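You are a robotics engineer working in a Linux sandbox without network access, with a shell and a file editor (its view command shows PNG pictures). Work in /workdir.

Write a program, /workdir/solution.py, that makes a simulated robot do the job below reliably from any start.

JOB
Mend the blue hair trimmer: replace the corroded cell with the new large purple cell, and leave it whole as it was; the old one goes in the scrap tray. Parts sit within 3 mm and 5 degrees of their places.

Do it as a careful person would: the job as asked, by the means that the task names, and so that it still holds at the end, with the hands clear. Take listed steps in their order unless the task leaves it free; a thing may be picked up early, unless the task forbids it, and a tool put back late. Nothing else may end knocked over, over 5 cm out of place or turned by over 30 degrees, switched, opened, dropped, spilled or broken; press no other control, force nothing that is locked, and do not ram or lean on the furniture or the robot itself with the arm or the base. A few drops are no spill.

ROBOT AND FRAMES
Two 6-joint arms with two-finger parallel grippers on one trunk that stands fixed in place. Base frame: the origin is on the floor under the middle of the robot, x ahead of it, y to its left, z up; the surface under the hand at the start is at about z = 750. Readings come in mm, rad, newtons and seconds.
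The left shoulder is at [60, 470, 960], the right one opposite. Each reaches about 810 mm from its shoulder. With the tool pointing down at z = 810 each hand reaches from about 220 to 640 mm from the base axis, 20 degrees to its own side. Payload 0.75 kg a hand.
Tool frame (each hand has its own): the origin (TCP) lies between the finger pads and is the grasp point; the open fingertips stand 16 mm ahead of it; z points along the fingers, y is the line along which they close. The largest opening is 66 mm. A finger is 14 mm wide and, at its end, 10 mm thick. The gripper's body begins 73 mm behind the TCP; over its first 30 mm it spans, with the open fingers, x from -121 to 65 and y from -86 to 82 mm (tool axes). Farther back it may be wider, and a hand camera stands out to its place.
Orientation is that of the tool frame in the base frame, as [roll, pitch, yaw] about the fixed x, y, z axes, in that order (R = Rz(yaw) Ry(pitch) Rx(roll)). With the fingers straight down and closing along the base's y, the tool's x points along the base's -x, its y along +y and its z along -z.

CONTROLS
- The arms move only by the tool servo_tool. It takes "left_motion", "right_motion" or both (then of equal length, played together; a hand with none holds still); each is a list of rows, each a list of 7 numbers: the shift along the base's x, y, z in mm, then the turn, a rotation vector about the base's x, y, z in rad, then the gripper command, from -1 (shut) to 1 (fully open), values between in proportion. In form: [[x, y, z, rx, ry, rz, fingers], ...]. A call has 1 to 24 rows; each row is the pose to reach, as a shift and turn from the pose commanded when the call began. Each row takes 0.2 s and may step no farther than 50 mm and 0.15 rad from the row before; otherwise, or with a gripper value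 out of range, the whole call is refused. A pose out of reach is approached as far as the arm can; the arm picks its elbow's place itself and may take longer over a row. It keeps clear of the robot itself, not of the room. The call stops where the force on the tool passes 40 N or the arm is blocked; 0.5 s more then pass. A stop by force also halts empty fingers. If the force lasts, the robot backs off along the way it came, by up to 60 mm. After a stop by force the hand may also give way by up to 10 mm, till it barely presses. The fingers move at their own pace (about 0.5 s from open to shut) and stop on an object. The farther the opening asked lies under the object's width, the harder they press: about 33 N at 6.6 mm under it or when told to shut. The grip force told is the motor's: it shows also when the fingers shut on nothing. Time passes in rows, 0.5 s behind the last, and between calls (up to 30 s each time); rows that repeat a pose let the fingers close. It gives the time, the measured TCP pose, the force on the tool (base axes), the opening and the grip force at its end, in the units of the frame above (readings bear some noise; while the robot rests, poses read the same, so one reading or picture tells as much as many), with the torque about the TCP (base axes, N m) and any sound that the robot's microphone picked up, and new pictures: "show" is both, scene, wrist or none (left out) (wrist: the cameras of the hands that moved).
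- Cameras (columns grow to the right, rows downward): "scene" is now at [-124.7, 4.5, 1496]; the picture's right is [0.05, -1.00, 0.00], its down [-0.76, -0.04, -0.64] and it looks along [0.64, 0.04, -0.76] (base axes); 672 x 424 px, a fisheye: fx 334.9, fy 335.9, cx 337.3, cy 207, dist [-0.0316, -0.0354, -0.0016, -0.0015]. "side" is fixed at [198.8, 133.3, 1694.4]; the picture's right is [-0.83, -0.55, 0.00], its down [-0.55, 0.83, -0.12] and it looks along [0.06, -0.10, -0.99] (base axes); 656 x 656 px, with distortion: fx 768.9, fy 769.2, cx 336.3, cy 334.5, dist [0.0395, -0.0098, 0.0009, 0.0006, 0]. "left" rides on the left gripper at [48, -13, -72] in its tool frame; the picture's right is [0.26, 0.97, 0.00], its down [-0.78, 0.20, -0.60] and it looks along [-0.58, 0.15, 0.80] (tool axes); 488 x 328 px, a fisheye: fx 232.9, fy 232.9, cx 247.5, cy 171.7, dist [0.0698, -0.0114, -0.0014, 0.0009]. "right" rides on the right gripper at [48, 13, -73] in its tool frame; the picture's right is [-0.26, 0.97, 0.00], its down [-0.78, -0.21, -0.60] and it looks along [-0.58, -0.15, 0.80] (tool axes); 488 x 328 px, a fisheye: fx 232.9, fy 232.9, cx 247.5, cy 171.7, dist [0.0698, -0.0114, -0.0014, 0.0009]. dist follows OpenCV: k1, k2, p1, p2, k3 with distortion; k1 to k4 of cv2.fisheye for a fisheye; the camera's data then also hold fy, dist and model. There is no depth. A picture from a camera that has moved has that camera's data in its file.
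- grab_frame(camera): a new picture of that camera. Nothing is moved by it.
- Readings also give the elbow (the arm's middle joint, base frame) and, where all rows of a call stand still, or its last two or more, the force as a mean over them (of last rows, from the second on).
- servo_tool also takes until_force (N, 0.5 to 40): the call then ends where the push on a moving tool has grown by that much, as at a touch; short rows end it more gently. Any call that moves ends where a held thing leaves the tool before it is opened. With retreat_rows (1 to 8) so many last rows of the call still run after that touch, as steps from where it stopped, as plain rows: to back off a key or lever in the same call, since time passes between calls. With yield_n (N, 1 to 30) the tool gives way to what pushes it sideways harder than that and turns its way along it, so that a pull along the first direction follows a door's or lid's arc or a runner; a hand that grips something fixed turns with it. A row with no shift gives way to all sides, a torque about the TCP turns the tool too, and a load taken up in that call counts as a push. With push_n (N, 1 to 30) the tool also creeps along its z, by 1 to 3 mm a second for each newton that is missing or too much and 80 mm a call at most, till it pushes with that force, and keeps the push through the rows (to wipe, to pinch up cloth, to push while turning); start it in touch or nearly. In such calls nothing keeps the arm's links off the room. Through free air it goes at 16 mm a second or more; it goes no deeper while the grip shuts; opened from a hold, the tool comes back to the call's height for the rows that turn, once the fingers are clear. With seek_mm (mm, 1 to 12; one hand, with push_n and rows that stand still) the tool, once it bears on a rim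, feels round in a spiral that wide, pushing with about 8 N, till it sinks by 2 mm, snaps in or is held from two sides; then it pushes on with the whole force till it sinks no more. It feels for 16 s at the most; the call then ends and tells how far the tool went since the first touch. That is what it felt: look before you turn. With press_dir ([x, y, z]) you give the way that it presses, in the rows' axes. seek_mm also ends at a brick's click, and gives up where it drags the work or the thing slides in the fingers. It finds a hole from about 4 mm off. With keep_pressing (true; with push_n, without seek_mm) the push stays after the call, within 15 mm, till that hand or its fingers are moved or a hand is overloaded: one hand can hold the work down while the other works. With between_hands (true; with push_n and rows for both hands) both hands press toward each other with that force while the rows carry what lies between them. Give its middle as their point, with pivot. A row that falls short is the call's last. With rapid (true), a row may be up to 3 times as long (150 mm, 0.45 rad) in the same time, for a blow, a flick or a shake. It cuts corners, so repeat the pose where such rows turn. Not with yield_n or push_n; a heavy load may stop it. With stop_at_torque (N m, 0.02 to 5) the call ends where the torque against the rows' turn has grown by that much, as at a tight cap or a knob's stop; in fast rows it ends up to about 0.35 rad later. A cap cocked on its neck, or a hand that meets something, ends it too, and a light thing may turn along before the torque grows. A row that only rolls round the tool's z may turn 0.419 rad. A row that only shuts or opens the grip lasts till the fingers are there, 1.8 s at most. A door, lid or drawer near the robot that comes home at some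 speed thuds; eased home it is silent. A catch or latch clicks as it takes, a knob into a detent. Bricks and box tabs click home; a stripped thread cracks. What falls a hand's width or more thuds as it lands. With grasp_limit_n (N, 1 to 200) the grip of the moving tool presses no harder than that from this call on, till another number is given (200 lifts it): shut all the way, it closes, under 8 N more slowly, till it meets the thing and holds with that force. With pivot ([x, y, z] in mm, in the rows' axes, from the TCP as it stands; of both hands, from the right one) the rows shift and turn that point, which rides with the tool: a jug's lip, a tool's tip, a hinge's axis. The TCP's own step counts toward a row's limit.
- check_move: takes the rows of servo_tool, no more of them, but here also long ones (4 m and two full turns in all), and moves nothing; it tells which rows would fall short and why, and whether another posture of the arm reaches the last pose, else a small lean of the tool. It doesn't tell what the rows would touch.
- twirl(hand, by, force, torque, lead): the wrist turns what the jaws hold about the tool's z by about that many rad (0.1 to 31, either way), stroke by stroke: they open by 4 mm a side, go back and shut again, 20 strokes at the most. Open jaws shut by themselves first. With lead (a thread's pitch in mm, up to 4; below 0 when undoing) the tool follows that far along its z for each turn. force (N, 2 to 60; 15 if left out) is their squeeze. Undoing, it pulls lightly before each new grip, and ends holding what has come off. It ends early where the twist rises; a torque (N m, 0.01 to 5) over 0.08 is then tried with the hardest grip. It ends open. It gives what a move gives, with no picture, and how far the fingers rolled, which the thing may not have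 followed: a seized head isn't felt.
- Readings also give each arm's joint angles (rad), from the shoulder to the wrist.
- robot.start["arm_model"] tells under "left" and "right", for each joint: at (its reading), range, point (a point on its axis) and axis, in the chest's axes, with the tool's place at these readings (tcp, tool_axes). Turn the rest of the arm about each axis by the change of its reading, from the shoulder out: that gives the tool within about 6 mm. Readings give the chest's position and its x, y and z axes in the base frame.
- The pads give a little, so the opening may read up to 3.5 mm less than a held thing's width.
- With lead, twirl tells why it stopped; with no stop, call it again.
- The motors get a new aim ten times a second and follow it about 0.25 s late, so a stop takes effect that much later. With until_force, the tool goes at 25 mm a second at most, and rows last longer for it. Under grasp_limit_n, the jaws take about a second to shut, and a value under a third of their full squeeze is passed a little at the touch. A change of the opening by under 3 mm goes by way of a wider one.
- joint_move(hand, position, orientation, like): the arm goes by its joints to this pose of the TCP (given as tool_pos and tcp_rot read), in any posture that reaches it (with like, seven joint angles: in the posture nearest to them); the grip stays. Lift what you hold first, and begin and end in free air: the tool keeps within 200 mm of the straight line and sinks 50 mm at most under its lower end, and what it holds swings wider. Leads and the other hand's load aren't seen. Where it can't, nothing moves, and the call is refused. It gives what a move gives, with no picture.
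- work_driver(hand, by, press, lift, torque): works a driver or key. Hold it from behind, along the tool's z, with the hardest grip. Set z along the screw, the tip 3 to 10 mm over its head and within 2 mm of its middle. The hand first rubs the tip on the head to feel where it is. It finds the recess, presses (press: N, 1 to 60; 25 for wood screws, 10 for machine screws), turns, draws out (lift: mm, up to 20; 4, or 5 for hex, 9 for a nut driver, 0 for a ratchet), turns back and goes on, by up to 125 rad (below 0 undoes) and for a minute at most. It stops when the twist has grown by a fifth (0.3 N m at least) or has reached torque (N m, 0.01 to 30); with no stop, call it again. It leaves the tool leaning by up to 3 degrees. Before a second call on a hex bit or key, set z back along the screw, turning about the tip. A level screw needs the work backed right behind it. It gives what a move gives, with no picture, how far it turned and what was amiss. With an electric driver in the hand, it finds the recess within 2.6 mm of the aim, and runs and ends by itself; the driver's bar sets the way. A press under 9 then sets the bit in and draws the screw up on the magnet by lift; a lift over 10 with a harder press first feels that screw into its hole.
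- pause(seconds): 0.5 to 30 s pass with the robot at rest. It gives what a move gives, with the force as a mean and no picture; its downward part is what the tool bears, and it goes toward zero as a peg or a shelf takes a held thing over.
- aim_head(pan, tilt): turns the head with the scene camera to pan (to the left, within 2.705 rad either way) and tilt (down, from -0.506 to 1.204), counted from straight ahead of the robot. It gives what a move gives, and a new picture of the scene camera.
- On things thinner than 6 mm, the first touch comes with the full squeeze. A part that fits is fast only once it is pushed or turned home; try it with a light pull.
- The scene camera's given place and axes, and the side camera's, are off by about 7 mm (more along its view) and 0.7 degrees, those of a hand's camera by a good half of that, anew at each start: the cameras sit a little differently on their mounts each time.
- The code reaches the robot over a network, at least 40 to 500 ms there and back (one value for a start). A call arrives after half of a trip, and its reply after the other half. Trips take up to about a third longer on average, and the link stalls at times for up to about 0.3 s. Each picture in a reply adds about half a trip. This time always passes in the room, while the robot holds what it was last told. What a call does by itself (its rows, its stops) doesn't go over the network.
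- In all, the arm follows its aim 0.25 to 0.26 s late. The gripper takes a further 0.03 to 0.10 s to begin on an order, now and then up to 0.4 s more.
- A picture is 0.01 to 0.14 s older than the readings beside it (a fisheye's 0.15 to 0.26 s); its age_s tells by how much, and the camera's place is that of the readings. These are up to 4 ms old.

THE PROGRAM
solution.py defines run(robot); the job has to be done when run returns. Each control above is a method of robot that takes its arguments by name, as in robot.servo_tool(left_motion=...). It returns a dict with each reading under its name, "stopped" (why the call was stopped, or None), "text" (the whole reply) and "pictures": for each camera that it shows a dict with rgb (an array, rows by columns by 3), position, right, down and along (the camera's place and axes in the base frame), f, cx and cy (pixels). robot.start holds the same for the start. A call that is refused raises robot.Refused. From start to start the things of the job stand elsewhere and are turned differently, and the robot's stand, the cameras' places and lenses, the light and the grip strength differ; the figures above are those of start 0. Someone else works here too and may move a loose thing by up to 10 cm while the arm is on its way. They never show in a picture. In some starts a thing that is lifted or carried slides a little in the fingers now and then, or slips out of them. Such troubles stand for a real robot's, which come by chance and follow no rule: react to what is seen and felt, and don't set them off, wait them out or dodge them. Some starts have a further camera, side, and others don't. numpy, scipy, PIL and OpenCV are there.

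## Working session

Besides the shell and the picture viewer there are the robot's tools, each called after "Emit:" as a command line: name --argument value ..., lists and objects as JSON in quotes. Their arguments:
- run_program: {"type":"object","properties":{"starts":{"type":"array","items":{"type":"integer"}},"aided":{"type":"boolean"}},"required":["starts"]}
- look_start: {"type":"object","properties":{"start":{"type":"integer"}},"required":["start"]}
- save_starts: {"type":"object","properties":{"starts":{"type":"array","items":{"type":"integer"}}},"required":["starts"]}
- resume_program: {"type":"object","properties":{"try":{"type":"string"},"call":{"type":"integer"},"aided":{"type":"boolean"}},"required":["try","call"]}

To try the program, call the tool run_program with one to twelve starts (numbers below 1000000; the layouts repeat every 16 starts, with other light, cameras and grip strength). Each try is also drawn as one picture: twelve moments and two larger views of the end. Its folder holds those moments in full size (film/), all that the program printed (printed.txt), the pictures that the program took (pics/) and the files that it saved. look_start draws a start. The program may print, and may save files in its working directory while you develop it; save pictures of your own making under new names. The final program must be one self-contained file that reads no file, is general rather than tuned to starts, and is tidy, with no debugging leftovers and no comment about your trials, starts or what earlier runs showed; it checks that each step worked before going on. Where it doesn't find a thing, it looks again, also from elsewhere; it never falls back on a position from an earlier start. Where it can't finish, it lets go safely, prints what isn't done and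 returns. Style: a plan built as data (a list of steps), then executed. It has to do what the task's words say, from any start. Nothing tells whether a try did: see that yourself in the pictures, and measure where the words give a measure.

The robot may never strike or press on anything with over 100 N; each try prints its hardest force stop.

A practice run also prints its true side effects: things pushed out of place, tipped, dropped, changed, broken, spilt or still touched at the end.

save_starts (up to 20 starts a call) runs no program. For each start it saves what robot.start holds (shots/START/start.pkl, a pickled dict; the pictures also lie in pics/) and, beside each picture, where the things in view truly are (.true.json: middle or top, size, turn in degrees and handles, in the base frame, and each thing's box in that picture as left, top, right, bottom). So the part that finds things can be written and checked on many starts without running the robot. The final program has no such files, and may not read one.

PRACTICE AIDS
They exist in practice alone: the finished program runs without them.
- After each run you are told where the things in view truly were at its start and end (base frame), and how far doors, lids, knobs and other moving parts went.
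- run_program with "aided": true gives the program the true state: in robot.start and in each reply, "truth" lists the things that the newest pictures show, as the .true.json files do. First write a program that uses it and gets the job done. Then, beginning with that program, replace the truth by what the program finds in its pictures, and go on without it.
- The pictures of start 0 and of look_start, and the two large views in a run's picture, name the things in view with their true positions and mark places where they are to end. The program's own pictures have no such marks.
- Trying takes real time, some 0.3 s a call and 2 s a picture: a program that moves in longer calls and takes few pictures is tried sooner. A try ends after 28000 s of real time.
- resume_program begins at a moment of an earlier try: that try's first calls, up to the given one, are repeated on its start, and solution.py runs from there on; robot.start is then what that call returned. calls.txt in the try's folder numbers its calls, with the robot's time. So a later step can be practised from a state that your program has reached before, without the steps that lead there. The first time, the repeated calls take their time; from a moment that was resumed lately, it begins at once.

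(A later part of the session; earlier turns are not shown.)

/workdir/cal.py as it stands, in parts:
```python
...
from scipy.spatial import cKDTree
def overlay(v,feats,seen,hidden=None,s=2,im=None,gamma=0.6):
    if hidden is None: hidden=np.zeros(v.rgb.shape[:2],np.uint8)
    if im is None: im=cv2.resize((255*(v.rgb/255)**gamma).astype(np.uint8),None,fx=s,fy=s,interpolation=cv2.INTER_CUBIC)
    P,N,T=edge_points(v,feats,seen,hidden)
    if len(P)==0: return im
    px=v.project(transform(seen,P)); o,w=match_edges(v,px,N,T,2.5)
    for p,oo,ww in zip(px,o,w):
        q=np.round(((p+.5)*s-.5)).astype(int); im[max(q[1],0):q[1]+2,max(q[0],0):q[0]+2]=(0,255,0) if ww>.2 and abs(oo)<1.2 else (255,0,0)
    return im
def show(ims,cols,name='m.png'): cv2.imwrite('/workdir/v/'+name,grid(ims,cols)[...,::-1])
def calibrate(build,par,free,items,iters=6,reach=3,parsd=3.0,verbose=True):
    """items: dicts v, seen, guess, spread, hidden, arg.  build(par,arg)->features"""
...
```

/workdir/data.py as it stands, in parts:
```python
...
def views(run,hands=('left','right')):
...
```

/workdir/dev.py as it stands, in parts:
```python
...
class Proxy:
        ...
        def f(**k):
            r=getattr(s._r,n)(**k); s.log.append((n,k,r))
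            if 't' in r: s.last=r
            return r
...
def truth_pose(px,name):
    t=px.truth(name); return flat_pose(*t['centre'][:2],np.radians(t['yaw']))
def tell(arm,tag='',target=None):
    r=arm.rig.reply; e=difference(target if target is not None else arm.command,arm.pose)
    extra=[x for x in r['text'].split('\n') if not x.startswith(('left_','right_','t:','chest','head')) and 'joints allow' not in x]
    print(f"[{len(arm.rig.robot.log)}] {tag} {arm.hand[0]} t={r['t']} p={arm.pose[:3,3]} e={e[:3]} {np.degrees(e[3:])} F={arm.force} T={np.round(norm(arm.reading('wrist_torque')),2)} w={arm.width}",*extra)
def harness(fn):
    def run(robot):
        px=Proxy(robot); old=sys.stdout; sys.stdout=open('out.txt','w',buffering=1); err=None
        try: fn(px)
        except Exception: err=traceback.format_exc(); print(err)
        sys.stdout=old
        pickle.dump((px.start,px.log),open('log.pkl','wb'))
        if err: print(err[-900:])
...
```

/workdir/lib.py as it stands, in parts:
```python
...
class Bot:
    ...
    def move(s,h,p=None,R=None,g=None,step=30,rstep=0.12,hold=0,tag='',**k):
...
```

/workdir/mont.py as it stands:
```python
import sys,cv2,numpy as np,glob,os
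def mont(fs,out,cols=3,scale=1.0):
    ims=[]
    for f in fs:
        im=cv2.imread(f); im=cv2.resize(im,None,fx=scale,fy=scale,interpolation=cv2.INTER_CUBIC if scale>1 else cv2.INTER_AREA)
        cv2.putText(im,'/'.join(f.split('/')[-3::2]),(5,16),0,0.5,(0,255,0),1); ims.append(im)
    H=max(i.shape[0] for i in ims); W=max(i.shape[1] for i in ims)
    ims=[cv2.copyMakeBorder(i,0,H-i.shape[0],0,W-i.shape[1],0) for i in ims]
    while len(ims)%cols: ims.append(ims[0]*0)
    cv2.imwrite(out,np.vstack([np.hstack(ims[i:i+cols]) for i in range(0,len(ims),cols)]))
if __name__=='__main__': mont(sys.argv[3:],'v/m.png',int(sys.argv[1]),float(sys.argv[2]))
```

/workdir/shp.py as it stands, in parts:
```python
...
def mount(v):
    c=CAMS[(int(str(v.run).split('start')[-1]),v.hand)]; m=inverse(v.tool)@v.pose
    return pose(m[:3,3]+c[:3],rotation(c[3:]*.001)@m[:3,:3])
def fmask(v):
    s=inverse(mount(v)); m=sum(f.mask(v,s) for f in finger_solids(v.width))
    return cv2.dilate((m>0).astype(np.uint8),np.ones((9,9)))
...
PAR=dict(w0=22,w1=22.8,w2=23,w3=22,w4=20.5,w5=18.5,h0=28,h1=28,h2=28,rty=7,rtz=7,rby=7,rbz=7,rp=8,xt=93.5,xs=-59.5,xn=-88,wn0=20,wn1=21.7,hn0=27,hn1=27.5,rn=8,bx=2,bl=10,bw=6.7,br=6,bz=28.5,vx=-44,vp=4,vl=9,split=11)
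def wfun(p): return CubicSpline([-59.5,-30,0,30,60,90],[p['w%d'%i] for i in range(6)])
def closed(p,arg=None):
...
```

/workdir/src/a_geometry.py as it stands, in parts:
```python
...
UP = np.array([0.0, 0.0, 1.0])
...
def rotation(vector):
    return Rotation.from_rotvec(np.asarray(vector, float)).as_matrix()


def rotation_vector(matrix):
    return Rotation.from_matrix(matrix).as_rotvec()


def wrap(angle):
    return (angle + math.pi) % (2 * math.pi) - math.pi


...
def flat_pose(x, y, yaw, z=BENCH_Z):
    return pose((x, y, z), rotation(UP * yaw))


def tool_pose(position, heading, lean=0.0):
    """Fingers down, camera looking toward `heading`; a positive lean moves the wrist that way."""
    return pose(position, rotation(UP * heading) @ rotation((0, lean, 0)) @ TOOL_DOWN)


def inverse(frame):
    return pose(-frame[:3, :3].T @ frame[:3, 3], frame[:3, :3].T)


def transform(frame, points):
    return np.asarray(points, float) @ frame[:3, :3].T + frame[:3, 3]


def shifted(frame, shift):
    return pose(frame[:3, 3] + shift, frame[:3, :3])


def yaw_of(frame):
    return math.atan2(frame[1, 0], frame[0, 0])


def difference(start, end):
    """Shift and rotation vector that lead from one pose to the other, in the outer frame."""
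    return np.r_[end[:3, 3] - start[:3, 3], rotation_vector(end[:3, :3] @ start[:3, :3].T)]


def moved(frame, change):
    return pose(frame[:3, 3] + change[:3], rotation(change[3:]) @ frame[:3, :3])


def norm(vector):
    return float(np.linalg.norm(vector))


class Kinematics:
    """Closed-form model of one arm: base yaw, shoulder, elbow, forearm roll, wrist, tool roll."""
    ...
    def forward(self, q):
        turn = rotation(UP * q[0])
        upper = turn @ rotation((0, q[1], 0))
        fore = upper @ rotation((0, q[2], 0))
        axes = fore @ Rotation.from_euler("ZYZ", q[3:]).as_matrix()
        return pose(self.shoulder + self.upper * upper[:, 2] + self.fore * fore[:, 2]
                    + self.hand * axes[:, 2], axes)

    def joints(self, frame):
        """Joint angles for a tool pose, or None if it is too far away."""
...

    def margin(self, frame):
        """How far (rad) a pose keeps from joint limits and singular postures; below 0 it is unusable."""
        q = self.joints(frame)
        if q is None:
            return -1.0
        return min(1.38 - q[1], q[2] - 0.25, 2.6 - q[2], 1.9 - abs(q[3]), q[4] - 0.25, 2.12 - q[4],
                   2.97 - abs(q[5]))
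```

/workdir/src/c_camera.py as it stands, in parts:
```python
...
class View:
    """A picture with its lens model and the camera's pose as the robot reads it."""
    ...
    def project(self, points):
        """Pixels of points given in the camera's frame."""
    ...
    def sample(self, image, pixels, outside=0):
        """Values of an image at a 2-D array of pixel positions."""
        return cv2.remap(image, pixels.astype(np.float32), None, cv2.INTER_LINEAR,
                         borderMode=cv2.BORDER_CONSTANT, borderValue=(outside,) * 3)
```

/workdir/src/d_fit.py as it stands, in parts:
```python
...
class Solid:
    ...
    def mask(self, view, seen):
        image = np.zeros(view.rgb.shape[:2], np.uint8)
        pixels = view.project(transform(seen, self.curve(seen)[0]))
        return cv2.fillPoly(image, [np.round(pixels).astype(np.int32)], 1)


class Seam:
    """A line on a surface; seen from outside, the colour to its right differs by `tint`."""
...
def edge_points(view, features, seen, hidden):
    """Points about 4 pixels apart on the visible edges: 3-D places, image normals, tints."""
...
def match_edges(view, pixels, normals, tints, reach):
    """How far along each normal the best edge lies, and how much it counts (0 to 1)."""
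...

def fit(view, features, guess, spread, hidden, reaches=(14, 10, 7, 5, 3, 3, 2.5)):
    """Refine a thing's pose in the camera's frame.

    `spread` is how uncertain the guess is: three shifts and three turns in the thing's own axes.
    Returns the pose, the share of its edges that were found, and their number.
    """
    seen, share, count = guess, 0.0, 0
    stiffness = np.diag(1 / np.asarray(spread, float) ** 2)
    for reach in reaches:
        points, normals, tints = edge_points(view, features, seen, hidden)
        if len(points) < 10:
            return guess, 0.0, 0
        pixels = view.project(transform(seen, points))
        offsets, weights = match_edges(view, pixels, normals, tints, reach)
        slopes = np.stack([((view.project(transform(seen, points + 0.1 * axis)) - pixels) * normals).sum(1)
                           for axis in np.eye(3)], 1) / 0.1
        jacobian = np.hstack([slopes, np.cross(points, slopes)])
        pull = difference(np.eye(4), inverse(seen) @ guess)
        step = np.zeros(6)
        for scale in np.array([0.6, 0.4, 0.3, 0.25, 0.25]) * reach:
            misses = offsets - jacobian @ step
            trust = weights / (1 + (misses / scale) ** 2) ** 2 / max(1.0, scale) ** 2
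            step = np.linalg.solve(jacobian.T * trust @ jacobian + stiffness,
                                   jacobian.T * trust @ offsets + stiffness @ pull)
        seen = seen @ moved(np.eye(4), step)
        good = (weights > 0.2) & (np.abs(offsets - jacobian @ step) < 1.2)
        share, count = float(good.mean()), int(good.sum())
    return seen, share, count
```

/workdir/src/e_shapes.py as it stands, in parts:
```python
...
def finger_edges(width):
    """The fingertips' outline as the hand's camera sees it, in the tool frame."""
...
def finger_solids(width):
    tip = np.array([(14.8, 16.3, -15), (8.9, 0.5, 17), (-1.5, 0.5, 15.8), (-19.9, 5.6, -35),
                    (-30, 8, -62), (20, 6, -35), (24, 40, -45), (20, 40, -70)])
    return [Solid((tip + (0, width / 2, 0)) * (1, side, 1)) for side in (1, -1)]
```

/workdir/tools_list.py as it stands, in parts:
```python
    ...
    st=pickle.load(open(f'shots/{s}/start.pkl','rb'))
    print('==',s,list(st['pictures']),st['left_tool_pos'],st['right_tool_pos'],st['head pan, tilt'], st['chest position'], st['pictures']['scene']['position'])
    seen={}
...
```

View /workdir/v/m.png

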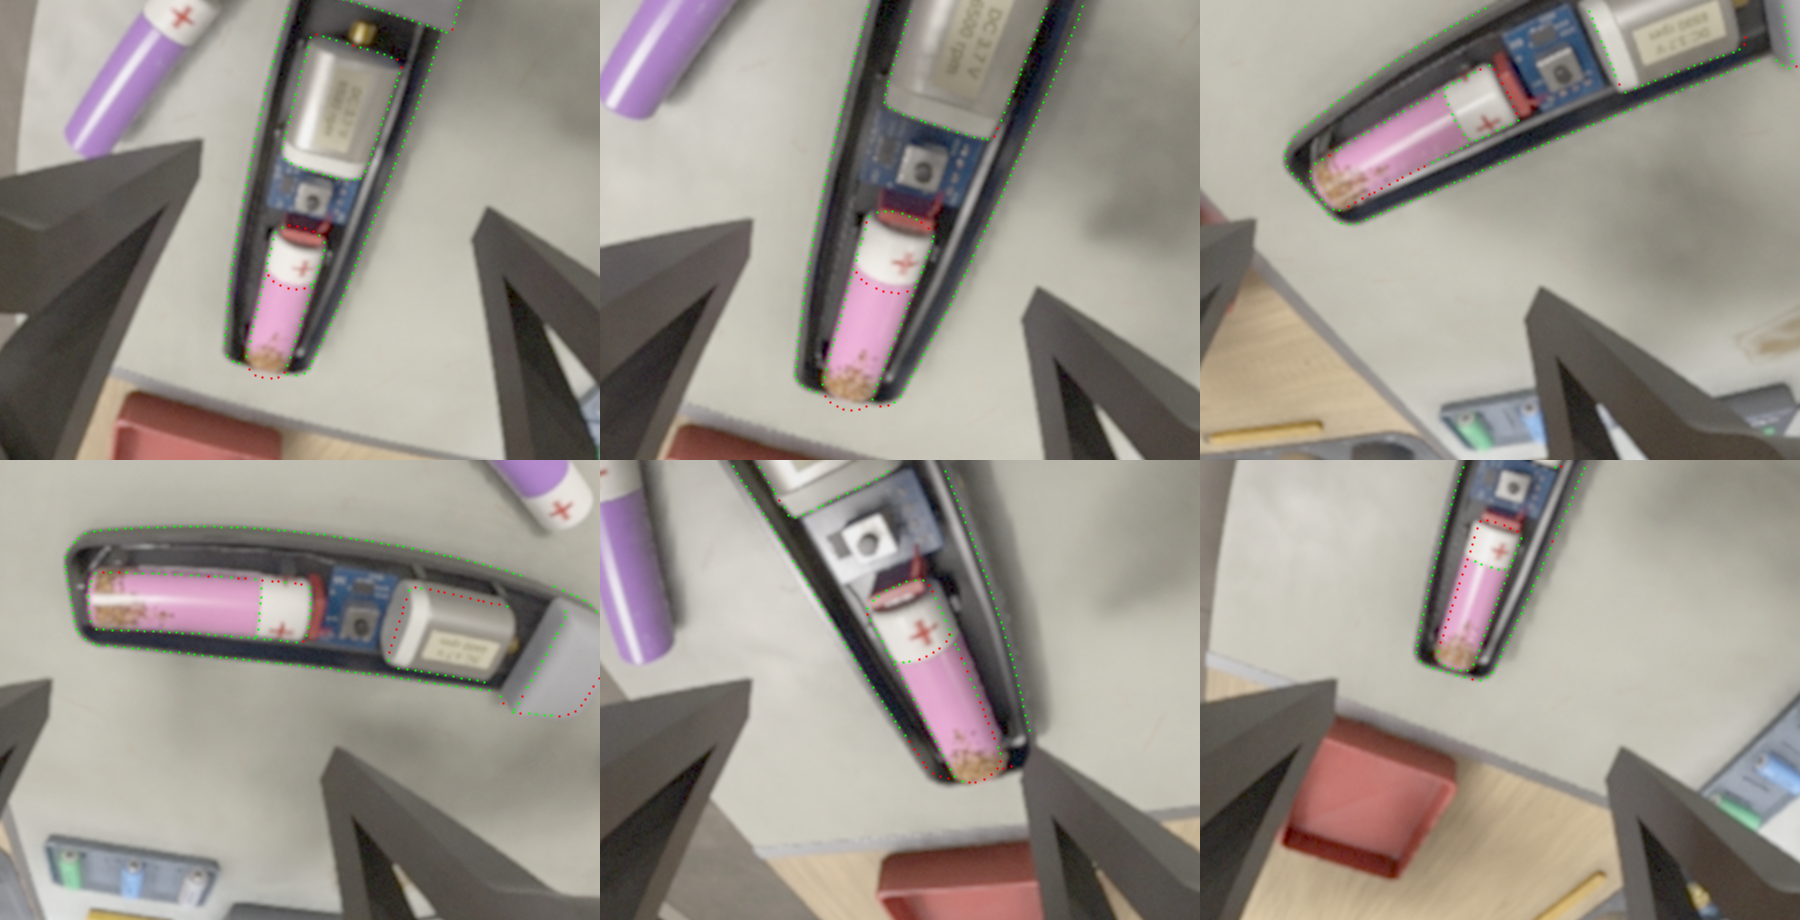

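```bash
cd /workdir && python - <<'E'
s=open('src/a_geometry.py').read()
s=s.replace('''    def margin(self, frame):''','''    def torques(self, q, force):
        """Joint torques (N m) with which the tool exerts a force (N)."""
        here = self.forward(q)[:3, 3]
        return np.array([(self.forward(q + 1e-4 * axis)[:3, 3] - here) @ force for axis in np.eye(6)]) * 10

    def margin(self, frame):''')
open('src/a_geometry.py','w').write(s)
s=open('src/d_fit.py').read()
s+='''

def best_fit(view, features, guess, spread, hidden, shifts, yaws=(0.0,), tries=3):
    """Like `fit`, but first looks for the thing at these shifts and yaws from the guess."""
    points, normals, tints = edge_points(view, features, guess, hidden)
    tinted = np.flatnonzero(tints.any(1))
    if len(tinted) < 12:
        return guess, 0.0, 0
    chosen = tinted[::max(1, len(tinted) // 60)]
    points, normals, tints = points[chosen], normals[chosen], tints[chosen]
    contrast = []
    for yaw in yaws:
        pixels = view.project(transform(guess, points @ rotation(UP * yaw).T + shifts[:, None]))
        change = view.sample(view.tone, pixels + 3 * normals) - view.sample(view.tone, pixels - 3 * normals)
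        contrast.append(np.clip((change * tints).sum(2), -1, 2).mean(1))
    contrast = np.array(contrast)
    results = []
    for _ in range(tries):
        turn, place = np.unravel_index(contrast.argmax(), contrast.shape)
        contrast[:, np.linalg.norm(shifts - shifts[place], axis=1) < 4] = -9
        results.append(fit(view, features, guess @ pose(shifts[place], rotation(UP * yaws[turn])), spread, hidden))
        if results[-1][1] > 0.82:
            break
    return max(results, key=lambda result: result[1])


def lattice(*reaches, step=2.0):
    """A grid of shifts about zero."""
    axes = [np.arange(-(reach // step), reach // step + 1) * step for reach in reaches]
    return np.stack(np.meshgrid(*axes), -1).reshape(-1, 3)
'''
s=s.replace('reaches=(14, 10, 7, 5, 3, 3, 2.5)','reaches=(7, 5, 4, 3, 3, 2.5)')
open('src/d_fit.py','w').write(s)
E
git init -q 2>/dev/null; mv src/b_arm.py src/f_arm.py; cat > src/f_arm.py <<'E'


# ---------------------------------------------------------------- arms

# Joint friction: how far the command leads a joint (rad) when it moves one way or the other.
LEAD_RISING = np.array([0.001, -0.005, 0.001, 0.005, 0.002, 0.001])
LEAD_FALLING = np.array([-0.001, -0.035, -0.014, -0.003, -0.005, -0.001])
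JOINT_STIFFNESS = np.array([34.0, 205.0, 175.0, 8.0, 29.0, 8.0])
FULL_OPENING = 66.0
MAX_ROWS = 24


class Arm:
    """One arm and its camera. Poses are true ones: the readings, corrected by what the camera saw."""

    def __init__(self, rig, hand):
        self.rig, self.hand = rig, hand
        self.kinematics = Kinematics(rig.reply, hand)
        self.command = self.read_pose
        self.fingers = 1.0
        self.offset, self.turn = np.zeros(3), np.eye(3)
        self.registered = False
        self.given_mount = inverse(self.read_pose) @ View(rig.reply["pictures"][hand]).pose
        self.mount, self.mount_samples = self.given_mount, []

    def reading(self, name):
        return self.rig.reply[f"{self.hand}_{name}"]

    @property
    def read_pose(self):
        return pose(self.reading("tool_pos"), Rotation.from_euler("xyz", self.reading("tcp_rot")).as_matrix())

    @property
    def pose(self):
        read = self.read_pose
        return pose(read[:3, 3] + self.offset, self.turn @ read[:3, :3])

    @property
    def width(self):
        return self.reading("width")

    @property
    def force(self):
        return np.array(self.rig.reply.get(self.hand + "_mean force", self.reading("force")))

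    def as_read(self, frame):
        return pose(frame[:3, 3] - self.offset, self.turn.T @ frame[:3, :3])

    def margin(self, frame):
        return self.kinematics.margin(self.as_read(frame))

    def send(self, commands, **options):
        """Play commanded poses; returns False if the robot stopped early."""
        for first in range(0, len(commands), MAX_ROWS):
            part = commands[first:first + MAX_ROWS]
            rows = [[*map(float, difference(self.command, frame)), self.fingers] for frame in part]
            reply = self.rig.call("servo_tool", **{self.hand + "_motion": rows}, **options)
            self.command = part[-1]
            if reply["stopped"] or "out of reach" in reply["text"]:
                self.command = self.read_pose
                return False
        return True

    def lead(self):
        """How far the command is ahead of each joint now."""
        return self.kinematics.joints(self.command) - self.kinematics.joints(self.read_pose)

    def follow(self, path, rest=1, **options):
        """Pass through poses, commanding each joint ahead by what its friction takes."""
        before = self.kinematics.joints(self.read_pose)
        lead = self.lead()
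        commands = []
        for frame in path:
            q = self.kinematics.joints(self.as_read(frame))
            rising, falling = q - before > 0.002, q - before < -0.002
            lead = np.where(rising, LEAD_RISING, np.where(falling, LEAD_FALLING, lead))
            before = np.where(rising | falling, q, before)
            commands.append(self.kinematics.forward(q + lead))
        return self.send(commands + commands[-1:] * rest, **options)

    def line(self, target, step=20.0, **options):
        """Straight move."""
        start = self.pose
        change = difference(start, target)
        count = max(1, math.ceil(norm(change[:3]) / step), math.ceil(norm(change[3:]) / 0.07))
        return self.follow([moved(start, change * (i + 1) / count) for i in range(count)], **options)

    def swing(self, target, **options):
        """Long move by the joints, never lower than a straight line would be."""
        start = self.pose
        first, last = self.kinematics.joints(start), self.kinematics.joints(target)
        path, before = [], start
        for share in np.linspace(0, 1, 201):
            frame = self.kinematics.forward(first + (last - first) * share)
            raised = shifted(frame, UP * max(start[2, 3] + (target[2, 3] - start[2, 3]) * share - frame[2, 3], 0))
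            frame = raised if self.margin(raised) > -0.1 else frame
            change = difference(before, frame)
            if norm(change[:3]) > 22 or norm(change[3:]) > 0.09 or share == 1:
                path.append(frame)
                before = frame
        return self.follow(path, **options)

    def push(self, force, rows=3):
        """Add to the force (N) that the tool exerts, by winding up each joint by its share."""
        start = self.kinematics.joints(self.command)
        change = self.kinematics.torques(self.kinematics.joints(self.read_pose), force) / JOINT_STIFFNESS
        commands = [self.kinematics.forward(start + change * (i + 1) / rows) for i in range(rows)]
        return self.send(commands + commands[-1:] * 2)

    def grip(self, opening, **options):
        self.fingers = float(np.clip(2 * opening / FULL_OPENING - 1, -1, 1))
        return self.send([self.command] * 3, **options)

    def jump(self, target):
        """Move by joint_move, which also makes the commanded pose known."""
        self.command = self.as_read(target)
        self.rig.call("joint_move", hand=self.hand, position=self.command[:3, 3].tolist(),
                      orientation=Rotation.from_matrix(self.command[:3, :3]).as_euler("xyz").tolist())

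    def look(self):
        """A picture from the hand, with the camera's corrected pose and the fingers masked."""
        view = View(self.rig.picture(self.hand))
        view.hidden = np.zeros(view.rgb.shape[:2], np.uint8)
        if self.width > 60 and len(self.mount_samples) < 5:
            self.measure_mount(view)
        for finger in finger_solids(self.width):
            view.hidden |= cv2.dilate(finger.mask(view, inverse(self.mount)), np.ones((7, 7)))
        view.pose = self.pose @ self.mount
        return view

    def measure_mount(self, view):
        """Where the camera really sits, from where it sees the fingertips."""
        seen, share, _ = best_fit(view, finger_edges(self.width), inverse(self.given_mount),
                                  (4, 4, 4, 0.003, 0.003, 0.003), view.hidden, lattice(12, 9, 12, step=1.5))
        if share > 0.7:
            self.mount_samples.append(difference(self.given_mount, inverse(seen)))
            self.mount = moved(self.given_mount, np.median(self.mount_samples, axis=0))

    def locate(self, thing, reach=16.0, view=None):
        """Find a thing that lies flat near where it was; this also corrects the readings."""
        view = view or self.look()
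        level = 0.02 if self.registered else 0.07
        seen, share, count = best_fit(view, thing.features, inverse(view.pose) @ thing.pose,
                                      (20, 20, 6, level * thing.roll, level, 0.1), view.hidden,
                                      lattice(reach, reach, 0), np.radians([-7, -3.5, 0, 3.5, 7]))
        self.rig.note(self, view, thing, seen, share, count)
        if share < 0.6 or count < 25:
            return False
        found = view.pose @ seen
        self.turn = rotation(np.cross(found[:3, 2], UP)) @ self.turn
        if not self.registered:
            self.turn = rotation(UP * wrap(yaw_of(thing.pose) - yaw_of(found))) @ self.turn
            self.offset += thing.pose[:3, 3] - (self.pose @ self.mount @ seen)[:3, 3]
            self.registered = True
        found = self.pose @ self.mount @ seen
        self.offset[2] += thing.pose[2, 3] - found[2, 3]
        thing.pose = flat_pose(found[0, 3], found[1, 3], yaw_of(found), thing.pose[2, 3])
        return True


class Thing:
    def __init__(self, name, features, frame, roll=1.0):
        self.name, self.features, self.pose, self.roll = name, features, frame, roll


class Rig:
    """The robot and its latest readings."""

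    def __init__(self, robot):
        self.robot = robot
        self.reply = robot.start
        self.left, self.right = Arm(self, "left"), Arm(self, "right")

    def call(self, name, **arguments):
        self.reply = getattr(self.robot, name)(**arguments)
        return self.reply

    def picture(self, camera):
        return self.robot.grab_frame(camera=camera)["pictures"][camera]

    def note(self, *details):
        pass
E
cat >> dev.py <<'E'
def overlay(v,feats,seen,hidden=None,s=2,im=None,gamma=0.6):
    if hidden is None: hidden=np.zeros(v.rgb.shape[:2],np.uint8)
    if im is None: im=cv2.resize((255*(v.rgb/255)**gamma).astype(np.uint8),None,fx=s,fy=s,interpolation=cv2.INTER_CUBIC)
    P,N,T=edge_points(v,feats,seen,hidden)
    if len(P)==0: return im
    px=v.project(transform(seen,P)); o,w=match_edges(v,px,N,T,2.5)
    for p,oo,ww in zip(px,o,w):
        q=np.round(((p+.5)*s-.5)).astype(int); im[max(q[1],0):q[1]+2,max(q[0],0):q[0]+2]=(0,255,0) if ww>.2 and abs(oo)<1.2 else (255,0,0)
    return im
NOTES=[]
def _note(rig,arm,view,thing,seen,share,count):
    n=len(rig.robot.log); f=view.pose@seen; d=difference(thing.pose,f) if thing.pose is not None else np.zeros(6)
    print(f'[{n}] see {arm.hand[0]} {thing.name} {share:.2f}/{count} at {f[:3,3]} {np.degrees(yaw_of(f)):.1f} d={d[:3]} {np.degrees(d[3:])} err={arm.offset} {np.degrees(rotation_vector(arm.turn))}')
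    os.makedirs('ov',exist_ok=True); cv2.imwrite(f'ov/{n:03d}_{thing.name.replace(" ","")}.jpg',overlay(view,thing.features,seen,view.hidden)[...,::-1])
    NOTES.append((n,arm.hand,thing.name,seen,share,count,arm.mount,view.pose,view.hidden>0))
Rig.note=_note
E
python - <<'E'
s=open('/workdir/dev.py').read()
s=s.replace("e=difference(target if target is not None else arm.command,arm.pose)","e=difference(target,arm.pose) if target is not None else difference(arm.command,arm.read_pose)")
s=s.replace("pickle.dump((px.start,px.log),open('log.pkl','wb'))","pickle.dump((px.start,px.log),open('log.pkl','wb')); pickle.dump([n[:-1] for n in NOTES],open('notes.pkl','wb'))")
open('/workdir/dev.py','w').write(s)
s=open('/workdir/cal.py').read()
i=s.index('def overlay'); j=s.index('def show')
open('/workdir/cal.py','w').write(s[:i]+s[j:])
E
cat > solution.py <<'E'
import sys; sys.path.insert(0,'/workdir')
from shp import *
par=pickle.load(open('/workdir/par.pkl','rb'))
@harness
def run(px):
    rig=Rig(px); L,R=rig.left,rig.right
    T=Thing('trimmer',closed(par),truth_pose(px,'large trimmer shell'))
    park={'left':tool_pose((280,380,950),-0.4),'right':tool_pose((280,-380,950),0.4)}
    for a in (L,R): a.jump(park[a.hand])
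    R.swing(tool_pose((400,-150,900),math.pi,0)); 
    # left camera looks along -y at the right hand
    P=tool_pose((400,60,930),-math.pi/2,-0.85); print(L.margin(P)); L.swing(P,rest=2); L.look()
    R.swing(tool_pose((400,-150,900),math.pi/2,0)); L.look()
    R.swing(park['right'])
    for a in (L,R):
        a.swing(T.pose@tool_pose((0,0,110),0 if a is R else math.pi,0.3)); a.locate(T)
        for hd,ln,p in ((1.57,-0.75,(0,-50,60)),(1.57,-0.75,(-40,-50,60)),(1.57,-0.75,(40,-50,60)),(-1.57,-0.75,(0,50,60)),(-1.57,-0.7,(40,50,60)),(-1.57,-0.7,(-40,50,60)),(0,-0.75,(-120,0,60)),(3.14,-0.75,(120,0,60)),(0.6,-0.75,(-100,-50,60)),(-0.6,-0.75,(-100,50,60)),(2.5,-0.75,(100,-50,60)),(-2.5,-0.75,(100,50,60))):
            P=T.pose@tool_pose(p,hd,ln)
            if a.margin(P)>0.03:
                a.swing(shifted(P,UP*60)); a.line(P); a.locate(T); a.line(shifted(P,UP*60))
        a.swing(park[a.hand])
E
```

```text
(no output)
```

Emit:
run_program --starts '[13]' --aided true

```text
start 13: the program ran to its end; ended at 129 s after 57 calls; force stops 0; side effects: none; picture: runs/013_start13/film.png
truly, at the start (base frame, mm): large trimmer shell middle [388.0, -22.0, 764.0], turned -84.0 degrees; large purple cell middle [314.0, -13.0, 759.0], turned -111.0 degrees; blue trimmer cover middle [390.0, -40.0, 769.0], turned -84.0 degrees; scrap tray top [380.0, -235.0, 754.0], turned -90.0 degrees; scrap tray middle [380.0, -235.0, 762.0], turned -90.0 degrees; new parts tray middle [375.0, 170.0, 756.0], turned -90.0 degrees; flux brush middle [568.0, -303.0, 754.0], turned -92.0 degrees; battery cell middle [605.0, -130.0, 759.0], turned -180.0 degrees; battery cell middle [605.0, -88.0, 759.0], turned -180.0 degrees; spare cell tray middle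 [605.0, -90.0, 754.0], turned 90.0 degrees; brass wool pot middle [634.0, -218.0, 766.0], turned 90.0 degrees; battery cell middle [605.0, -46.0, 759.0], turned -180.0 degrees; flux tin lid middle [634.0, -298.0, 768.0], turned 90.0 degrees; flux tin middle [634.0, -298.0, 761.0], turned 90.0 degrees; charger button middle [658.0, 70.0, 775.0], slid to -0.0 (shut 0.0, open 1.0); cell charger plug middle [625.0, 277.0, 806.0], turned 0.0 degrees
truly, at the end (base frame, mm): large trimmer shell middle [388.0, -22.0, 764.0], turned -84.0 degrees; large purple cell middle [314.0, -13.0, 759.0], turned -111.0 degrees; blue trimmer cover middle [390.0, -40.0, 769.0], turned -84.0 degrees; scrap tray top [380.0, -235.0, 754.0], turned -90.0 degrees; scrap tray middle [380.0, -235.0, 762.0], turned -90.0 degrees; new parts tray middle [375.0, 170.0, 756.0], turned -90.0 degrees; stubby screwdriver middle [568.0, -460.0, 766.0], turned 95.0 degrees; flux brush middle [568.0, -303.0, 754.0], turned -92.0 degrees; cell charger plug middle [625.0, 277.0, 806.0], turned 0.0 degrees; computer mouse middle [635.0, -400.0, 772.0], turned 174.0 degrees; contact cleaner can middle [634.0, -558.0, 853.0], turned 90.0 degrees; flux tin lid middle [634.0, -298.0, 768.0], turned 90.0 degrees; clear tape roll middle [632.0, -498.0, 762.0], turned 90.0 degrees; flux tin middle [634.0, -298.0, 761.0], turned 90.0 degrees; brass wool pot middle [634.0, -218.0, 766.0], turned 90.0 degrees
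truly, parts that move: charger button slides from 0 (shut) to 1 (open) mm: -0 at the start, -0 to -0 on the way, -0 at the end; contact cleaner nozzle slides from 0 (shut) to 3 (open) mm: -0 at the start, -0 to -0 on the way, -0 at the end; cell charger spring contact slides from -1 (shut) to 2 (open) mm: -0.6 at the start, -0.6 to -0.6 on the way, -0.6 at the end
```

```bash
cd /workdir && cat runs/013_start13/out.txt; ls runs/013_start13/pics | grep png | tr '\n' ' '; python mont.py 3 0.6 $(ls runs/013_start13/ov/* | head -12)
```

```text
0.5048190954053513
[12] see l trimmer 0.91/136 at [389.3 -25.6 749.5] -85.6 d=[ 1.3 -3.6 -0.5] [-1.9 -0.  -1.6] err=[0. 0. 0.] [0. 0. 0.]
[15] see l trimmer 0.90/138 at [383.6 -12.9 743.9] -84.0 d=[-4.4  9.1 -6.1] [3.5 1.5 0.1] err=[-1.3 -0.   0.5] [1.9 0.  1.6]
[19] see l trimmer 0.78/111 at [384.9 -15.1 750.4] -84.0 d=[-0.4  1.8  0.4] [-0.1 -0.4 -0.1] err=[-1.3 -0.   6.3] [-1.6 -1.4  1.6]
[23] see l trimmer 0.92/126 at [386.2 -18.8 749. ] -83.1 d=[ 1.6 -3.8 -1. ] [0.7 0.  0.9] err=[-1.3 -0.   6.3] [-1.5 -1.1  1.6]
[28] see l trimmer 0.77/53 at [398.8 -13.9 761.2] -81.5 d=[12.6  5.7 11.2] [-0.2 -1.   1.6] err=[-1.3 -0.   7.7] [-2.2 -1.1  1.6]
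[32] see l trimmer 0.56/47 at [401.4 -23.8 751.3] -85.9 d=[  3.5 -10.1   1.3] [ 0.3  0.2 -4.4] err=[-1.3 -0.  -2.5] [-1.9 -0.1  1.6]
[36] see r trimmer 0.93/157 at [383.6 -23.8 753.6] -87.2 d=[-14.3 -10.1   3.6] [ 0.4  2.  -5.7] err=[0. 0. 0.] [0. 0. 0.]
[39] see r trimmer 0.94/135 at [401.7 -11.2 751.3] -82.6 d=[3.7 2.5 1.3] [ 1.6 -1.5 -1.1] err=[ 9.4 11.8 -3.3] [-0.4 -2.   5.7]
[43] see r trimmer 0.91/127 at [400.9 -12.6 750.9] -81.5 d=[0.8 0.2 0.9] [ 0.7 -0.1  1.1] err=[ 9.4 11.8 -2.8] [-1.9 -0.4  5.7]
[47] see r trimmer 0.84/137 at [400.3 -14.5 748.3] -81.8 d=[-0.6 -1.1 -1.7] [-0.  -0.5 -0.3] err=[ 9.4 11.8 -4.1] [-2.6 -0.3  5.7]
[51] see r trimmer 0.87/58 at [390.7 -14.1 749.3] -81.1 d=[-9.   0.4 -0.7] [-1.2  0.3  0.7] err=[ 9.4 11.8 -2.1] [-2.5  0.2  5.7]
[55] see r trimmer 0.52/43 at [397.4 -22.3 753.3] -78.7 d=[ 6.3 -9.5  3.3] [-1.3  0.1  2.5] err=[ 9.4 11.8 -3.8] [-1.4 -0.2  5.7]
000_left.png 000_right.png 000_scene.png 000_side.png 008_left.png 011_left.png 016_left.png 020_left.png 025_left.png 030_left.png 036_left.png 041_left.png 047_right.png 051_right.png 056_right.png 061_right.png 066_right.png 071_right.png 
```

View /workdir/v/m.png

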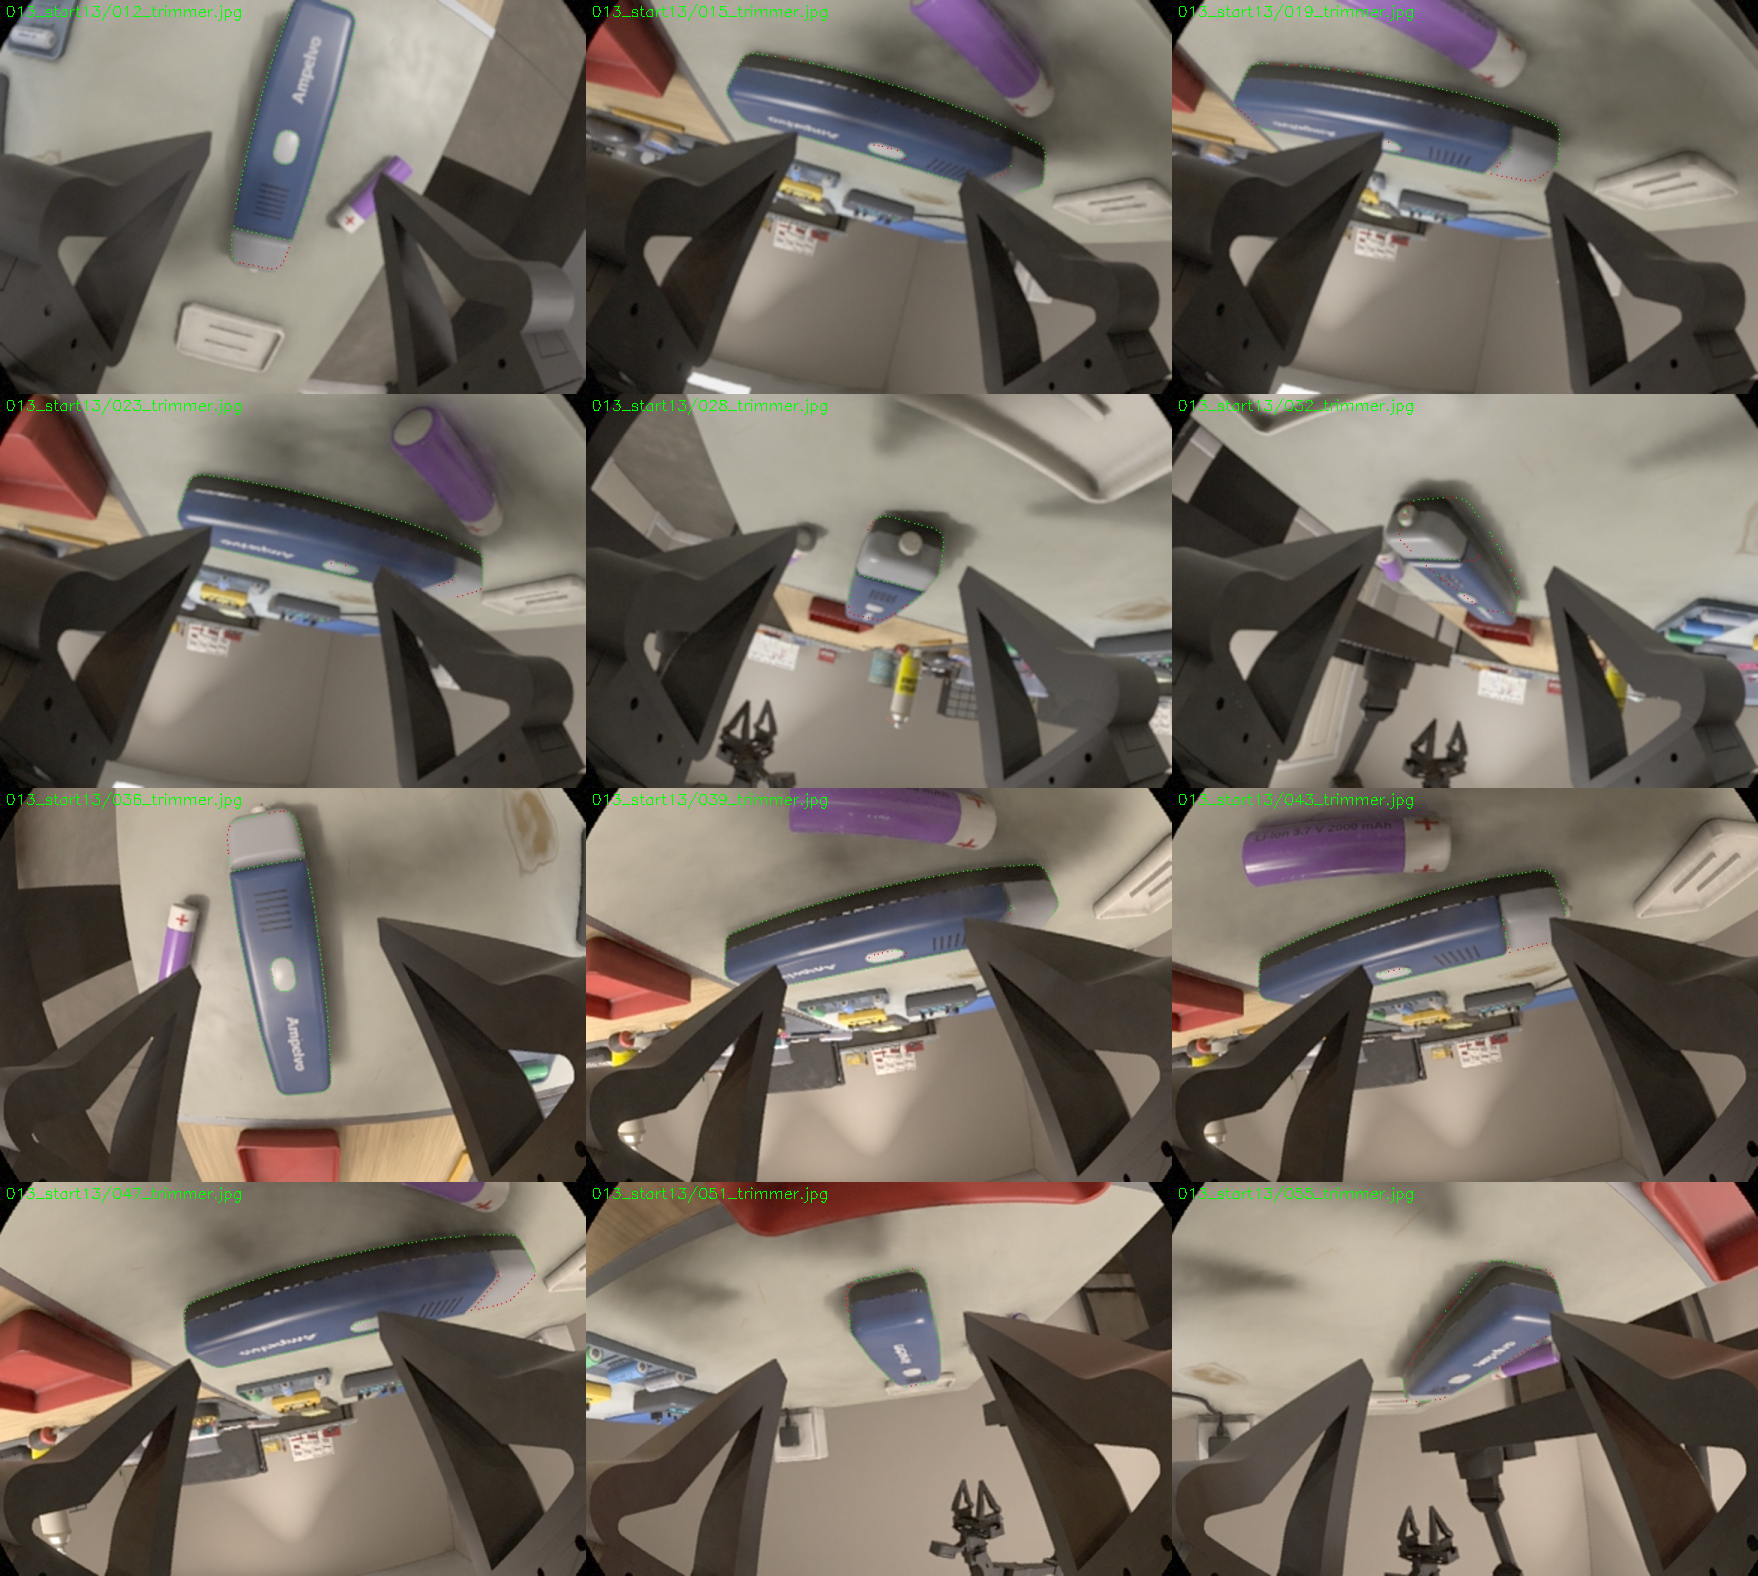

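```bash
cd /workdir && cat > t1.py <<'E'
from shp import *
vs=[v for v in views('013_start13') if v.call>0][:2]; ims=[]
for v in vs:
    r=v.reply; Rt=pose(r['right_tool_pos'],Rotation.from_euler('xyz',r['right_tcp_rot']).as_matrix())
    C=inverse(v.tool@mount(v))@Rt; s=2.2
    A,Z=np.meshgrid(np.arange(-150,150,1/s),np.arange(-260,40,1/s))
    P=np.stack([A,A*0,Z],-1) if v is vs[0] else np.stack([A*0,A,Z],-1)
    im=v.sample(v.rgb,v.project(transform(C,P))); im=(255*(im/255)**0.45).astype(np.uint8)
    for a in range(-150,150,50):
        cv2.line(im,(int((a+150)*s),0),(int((a+150)*s),2000),(255,0,0),1); cv2.putText(im,str(a),(int((a+150)*s)+2,12),0,.5,(255,255,0),1)
    for z in range(-250,40,50):
        cv2.line(im,(0,int((z+260)*s)),(2000,int((z+260)*s)),(255,0,0),1); cv2.putText(im,str(z),(2,int((z+260)*s)-2),0,.5,(255,255,0),1)
    ims.append(im); print(inverse(C)[:3,3])
show(ims,2)
E
python t1.py
```

```text
[ -14.4 -302.5  -41.2]
[-301.1   11.6  -42.4]
```

View /workdir/v/m.png

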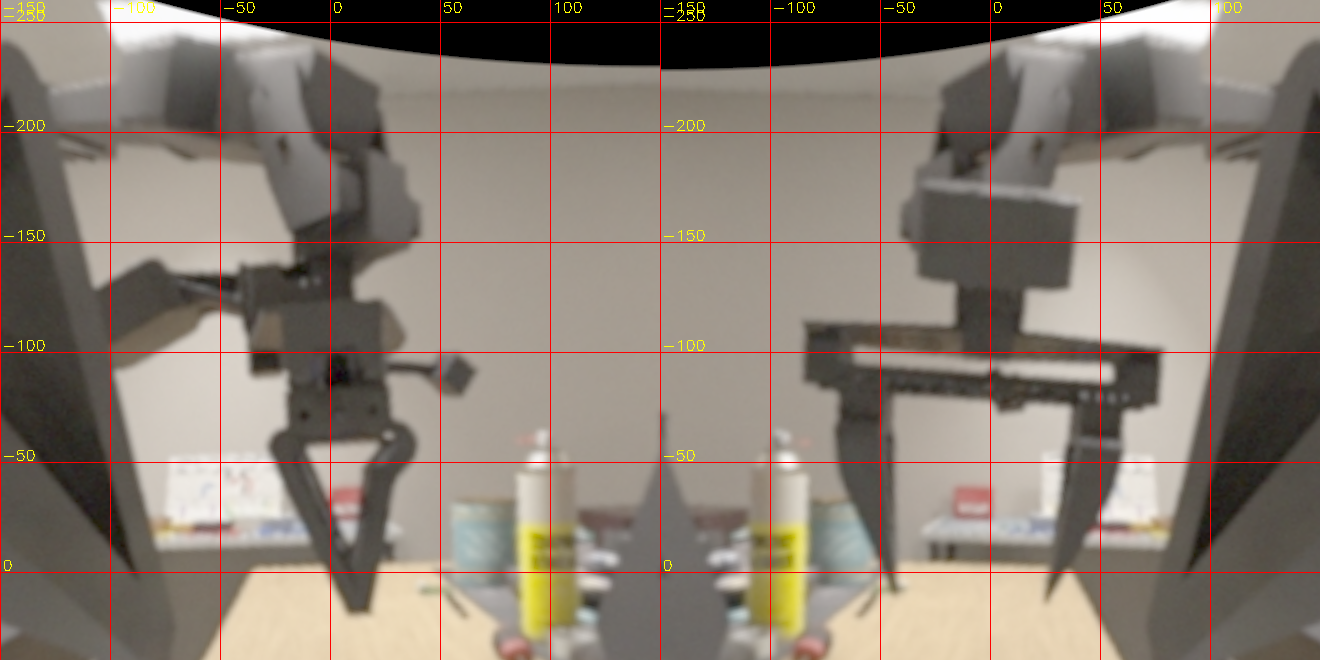

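```bash
cd /workdir && cat >> shp.py <<'E'
def closed2(p,arg=None):
    F=closed(p); wf=wfun(p); xs=np.linspace(-58,84,15)
    for s in(1,-1):
        F.append(Seam(np.c_[xs,s*wf(xs),xs*0+p['split']][::s],(0,s,0),(0.5,0,-1.0)))
    return F
def noted(run,name):
    vs={v.call:v for v in views(run)}; out=[]
    for n,hand,nm,seen,share,count,mnt,vp in pickle.load(open(f'/workdir/runs/{run}/notes.pkl','rb')):
        if nm!=name: continue
        n=max(k for k in vs if k<=n); v=vs[n]; hid=sum(f.mask(v,inverse(mnt)) for f in finger_solids(v.width)); hid=cv2.dilate((hid>0).astype(np.uint8),np.ones((7,7)))
        out.append(dict(v=v,guess=seen,seen=seen,spread=[15,15,10,.05,.05,.08],hidden=hid,sh=share,n=count,mount=mnt,vp=vp))
    return out
E
cat > t10.py <<'E'
from shp import *
par=pickle.load(open('par.pkl','rb')); items=[I for I in noted('013_start13','trimmer') if I['sh']>0.7]; n0=len(items); cache={}
for run,call,hand,seen,g in pickle.load(open('seen.pkl','rb'))[::3]:
    if run not in cache: cache[run]={(v.call,v.hand):v for v in views(run)}
    v=cache[run][call,hand]; hid=fmask(v); s,sh,n=fit(v,closed(par),seen,[15,15,10,.1,.1,.1],hid,reaches=(3,3))
    if sh>0.8: items.append(dict(v=v,guess=s,seen=s,spread=[15,15,10,.1,.1,.1],hidden=hid))
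free=[k for k in PAR if k not in('xt','xs','vx','vp','vl')]
par=calibrate(closed2,par,free,items,iters=6,reach=4,parsd=2)
par=calibrate(closed2,par,free,items,iters=3,reach=2.5,parsd=2)
pickle.dump(par,open('par2.pkl','wb'))
F=closed2(par); ims=[]
for I in [items[i] for i in(1,2,4,6,7,9)]:
    im=overlay(I['v'],F,I['seen'],I['hidden'],s=2,gamma=0.45); c=(I['v'].project(transform(I['seen'],(0,0,10)))*2).astype(int)
    ims.append(cv2.getRectSubPix(im,(760,300),(float(c[0]),float(max(c[1],150)))))
show(ims,2)
E
python t10.py
```

```text
0 rms 0.266  wsum 0.751 step 1.24
5 rms 0.252  wsum 0.821 step 1.28
w0=21.12(0.14) w1=22.47(0.06) w2=22.27(0.06) w3=22.16(0.06) w4=21.04(0.06) w5=19.19(0.11) h0=26.26(0.31) h1=26.91(0.32) h2=27.20(0.34) rty=2.00(0.33) rtz=3.81(0.47) rby=10.80(1.19) rbz=4.49(0.40) rp=7.84(0.30) xn=-89.94(0.23) wn0=18.79(0.20) wn1=21.71(0.20) hn0=25.91(0.39) hn1=24.84(0.65) rn=8.22(0.49) bx=2.60(0.15) bl=10.11(0.06) bw=6.60(0.04) br=6.22(0.14) bz=29.86(0.29) split=3.42(0.28)
0 rms 0.202  wsum 0.763 step 0.4
2 rms 0.193  wsum 0.772 step 0.13
w0=21.10(0.14) w1=22.47(0.06) w2=22.26(0.06) w3=22.15(0.06) w4=21.03(0.06) w5=19.17(0.11) h0=26.04(0.30) h1=26.61(0.32) h2=26.85(0.33) rty=1.88(0.32) rtz=3.51(0.51) rby=10.99(1.11) rbz=4.06(0.37) rp=7.84(0.32) xn=-90.16(0.24) wn0=18.89(0.22) wn1=21.70(0.21) hn0=25.80(0.40) hn1=24.74(0.68) rn=8.25(0.57) bx=2.58(0.15) bl=10.12(0.06) bw=6.60(0.04) br=6.24(0.14) bz=29.69(0.27) split=3.20(0.26)
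```

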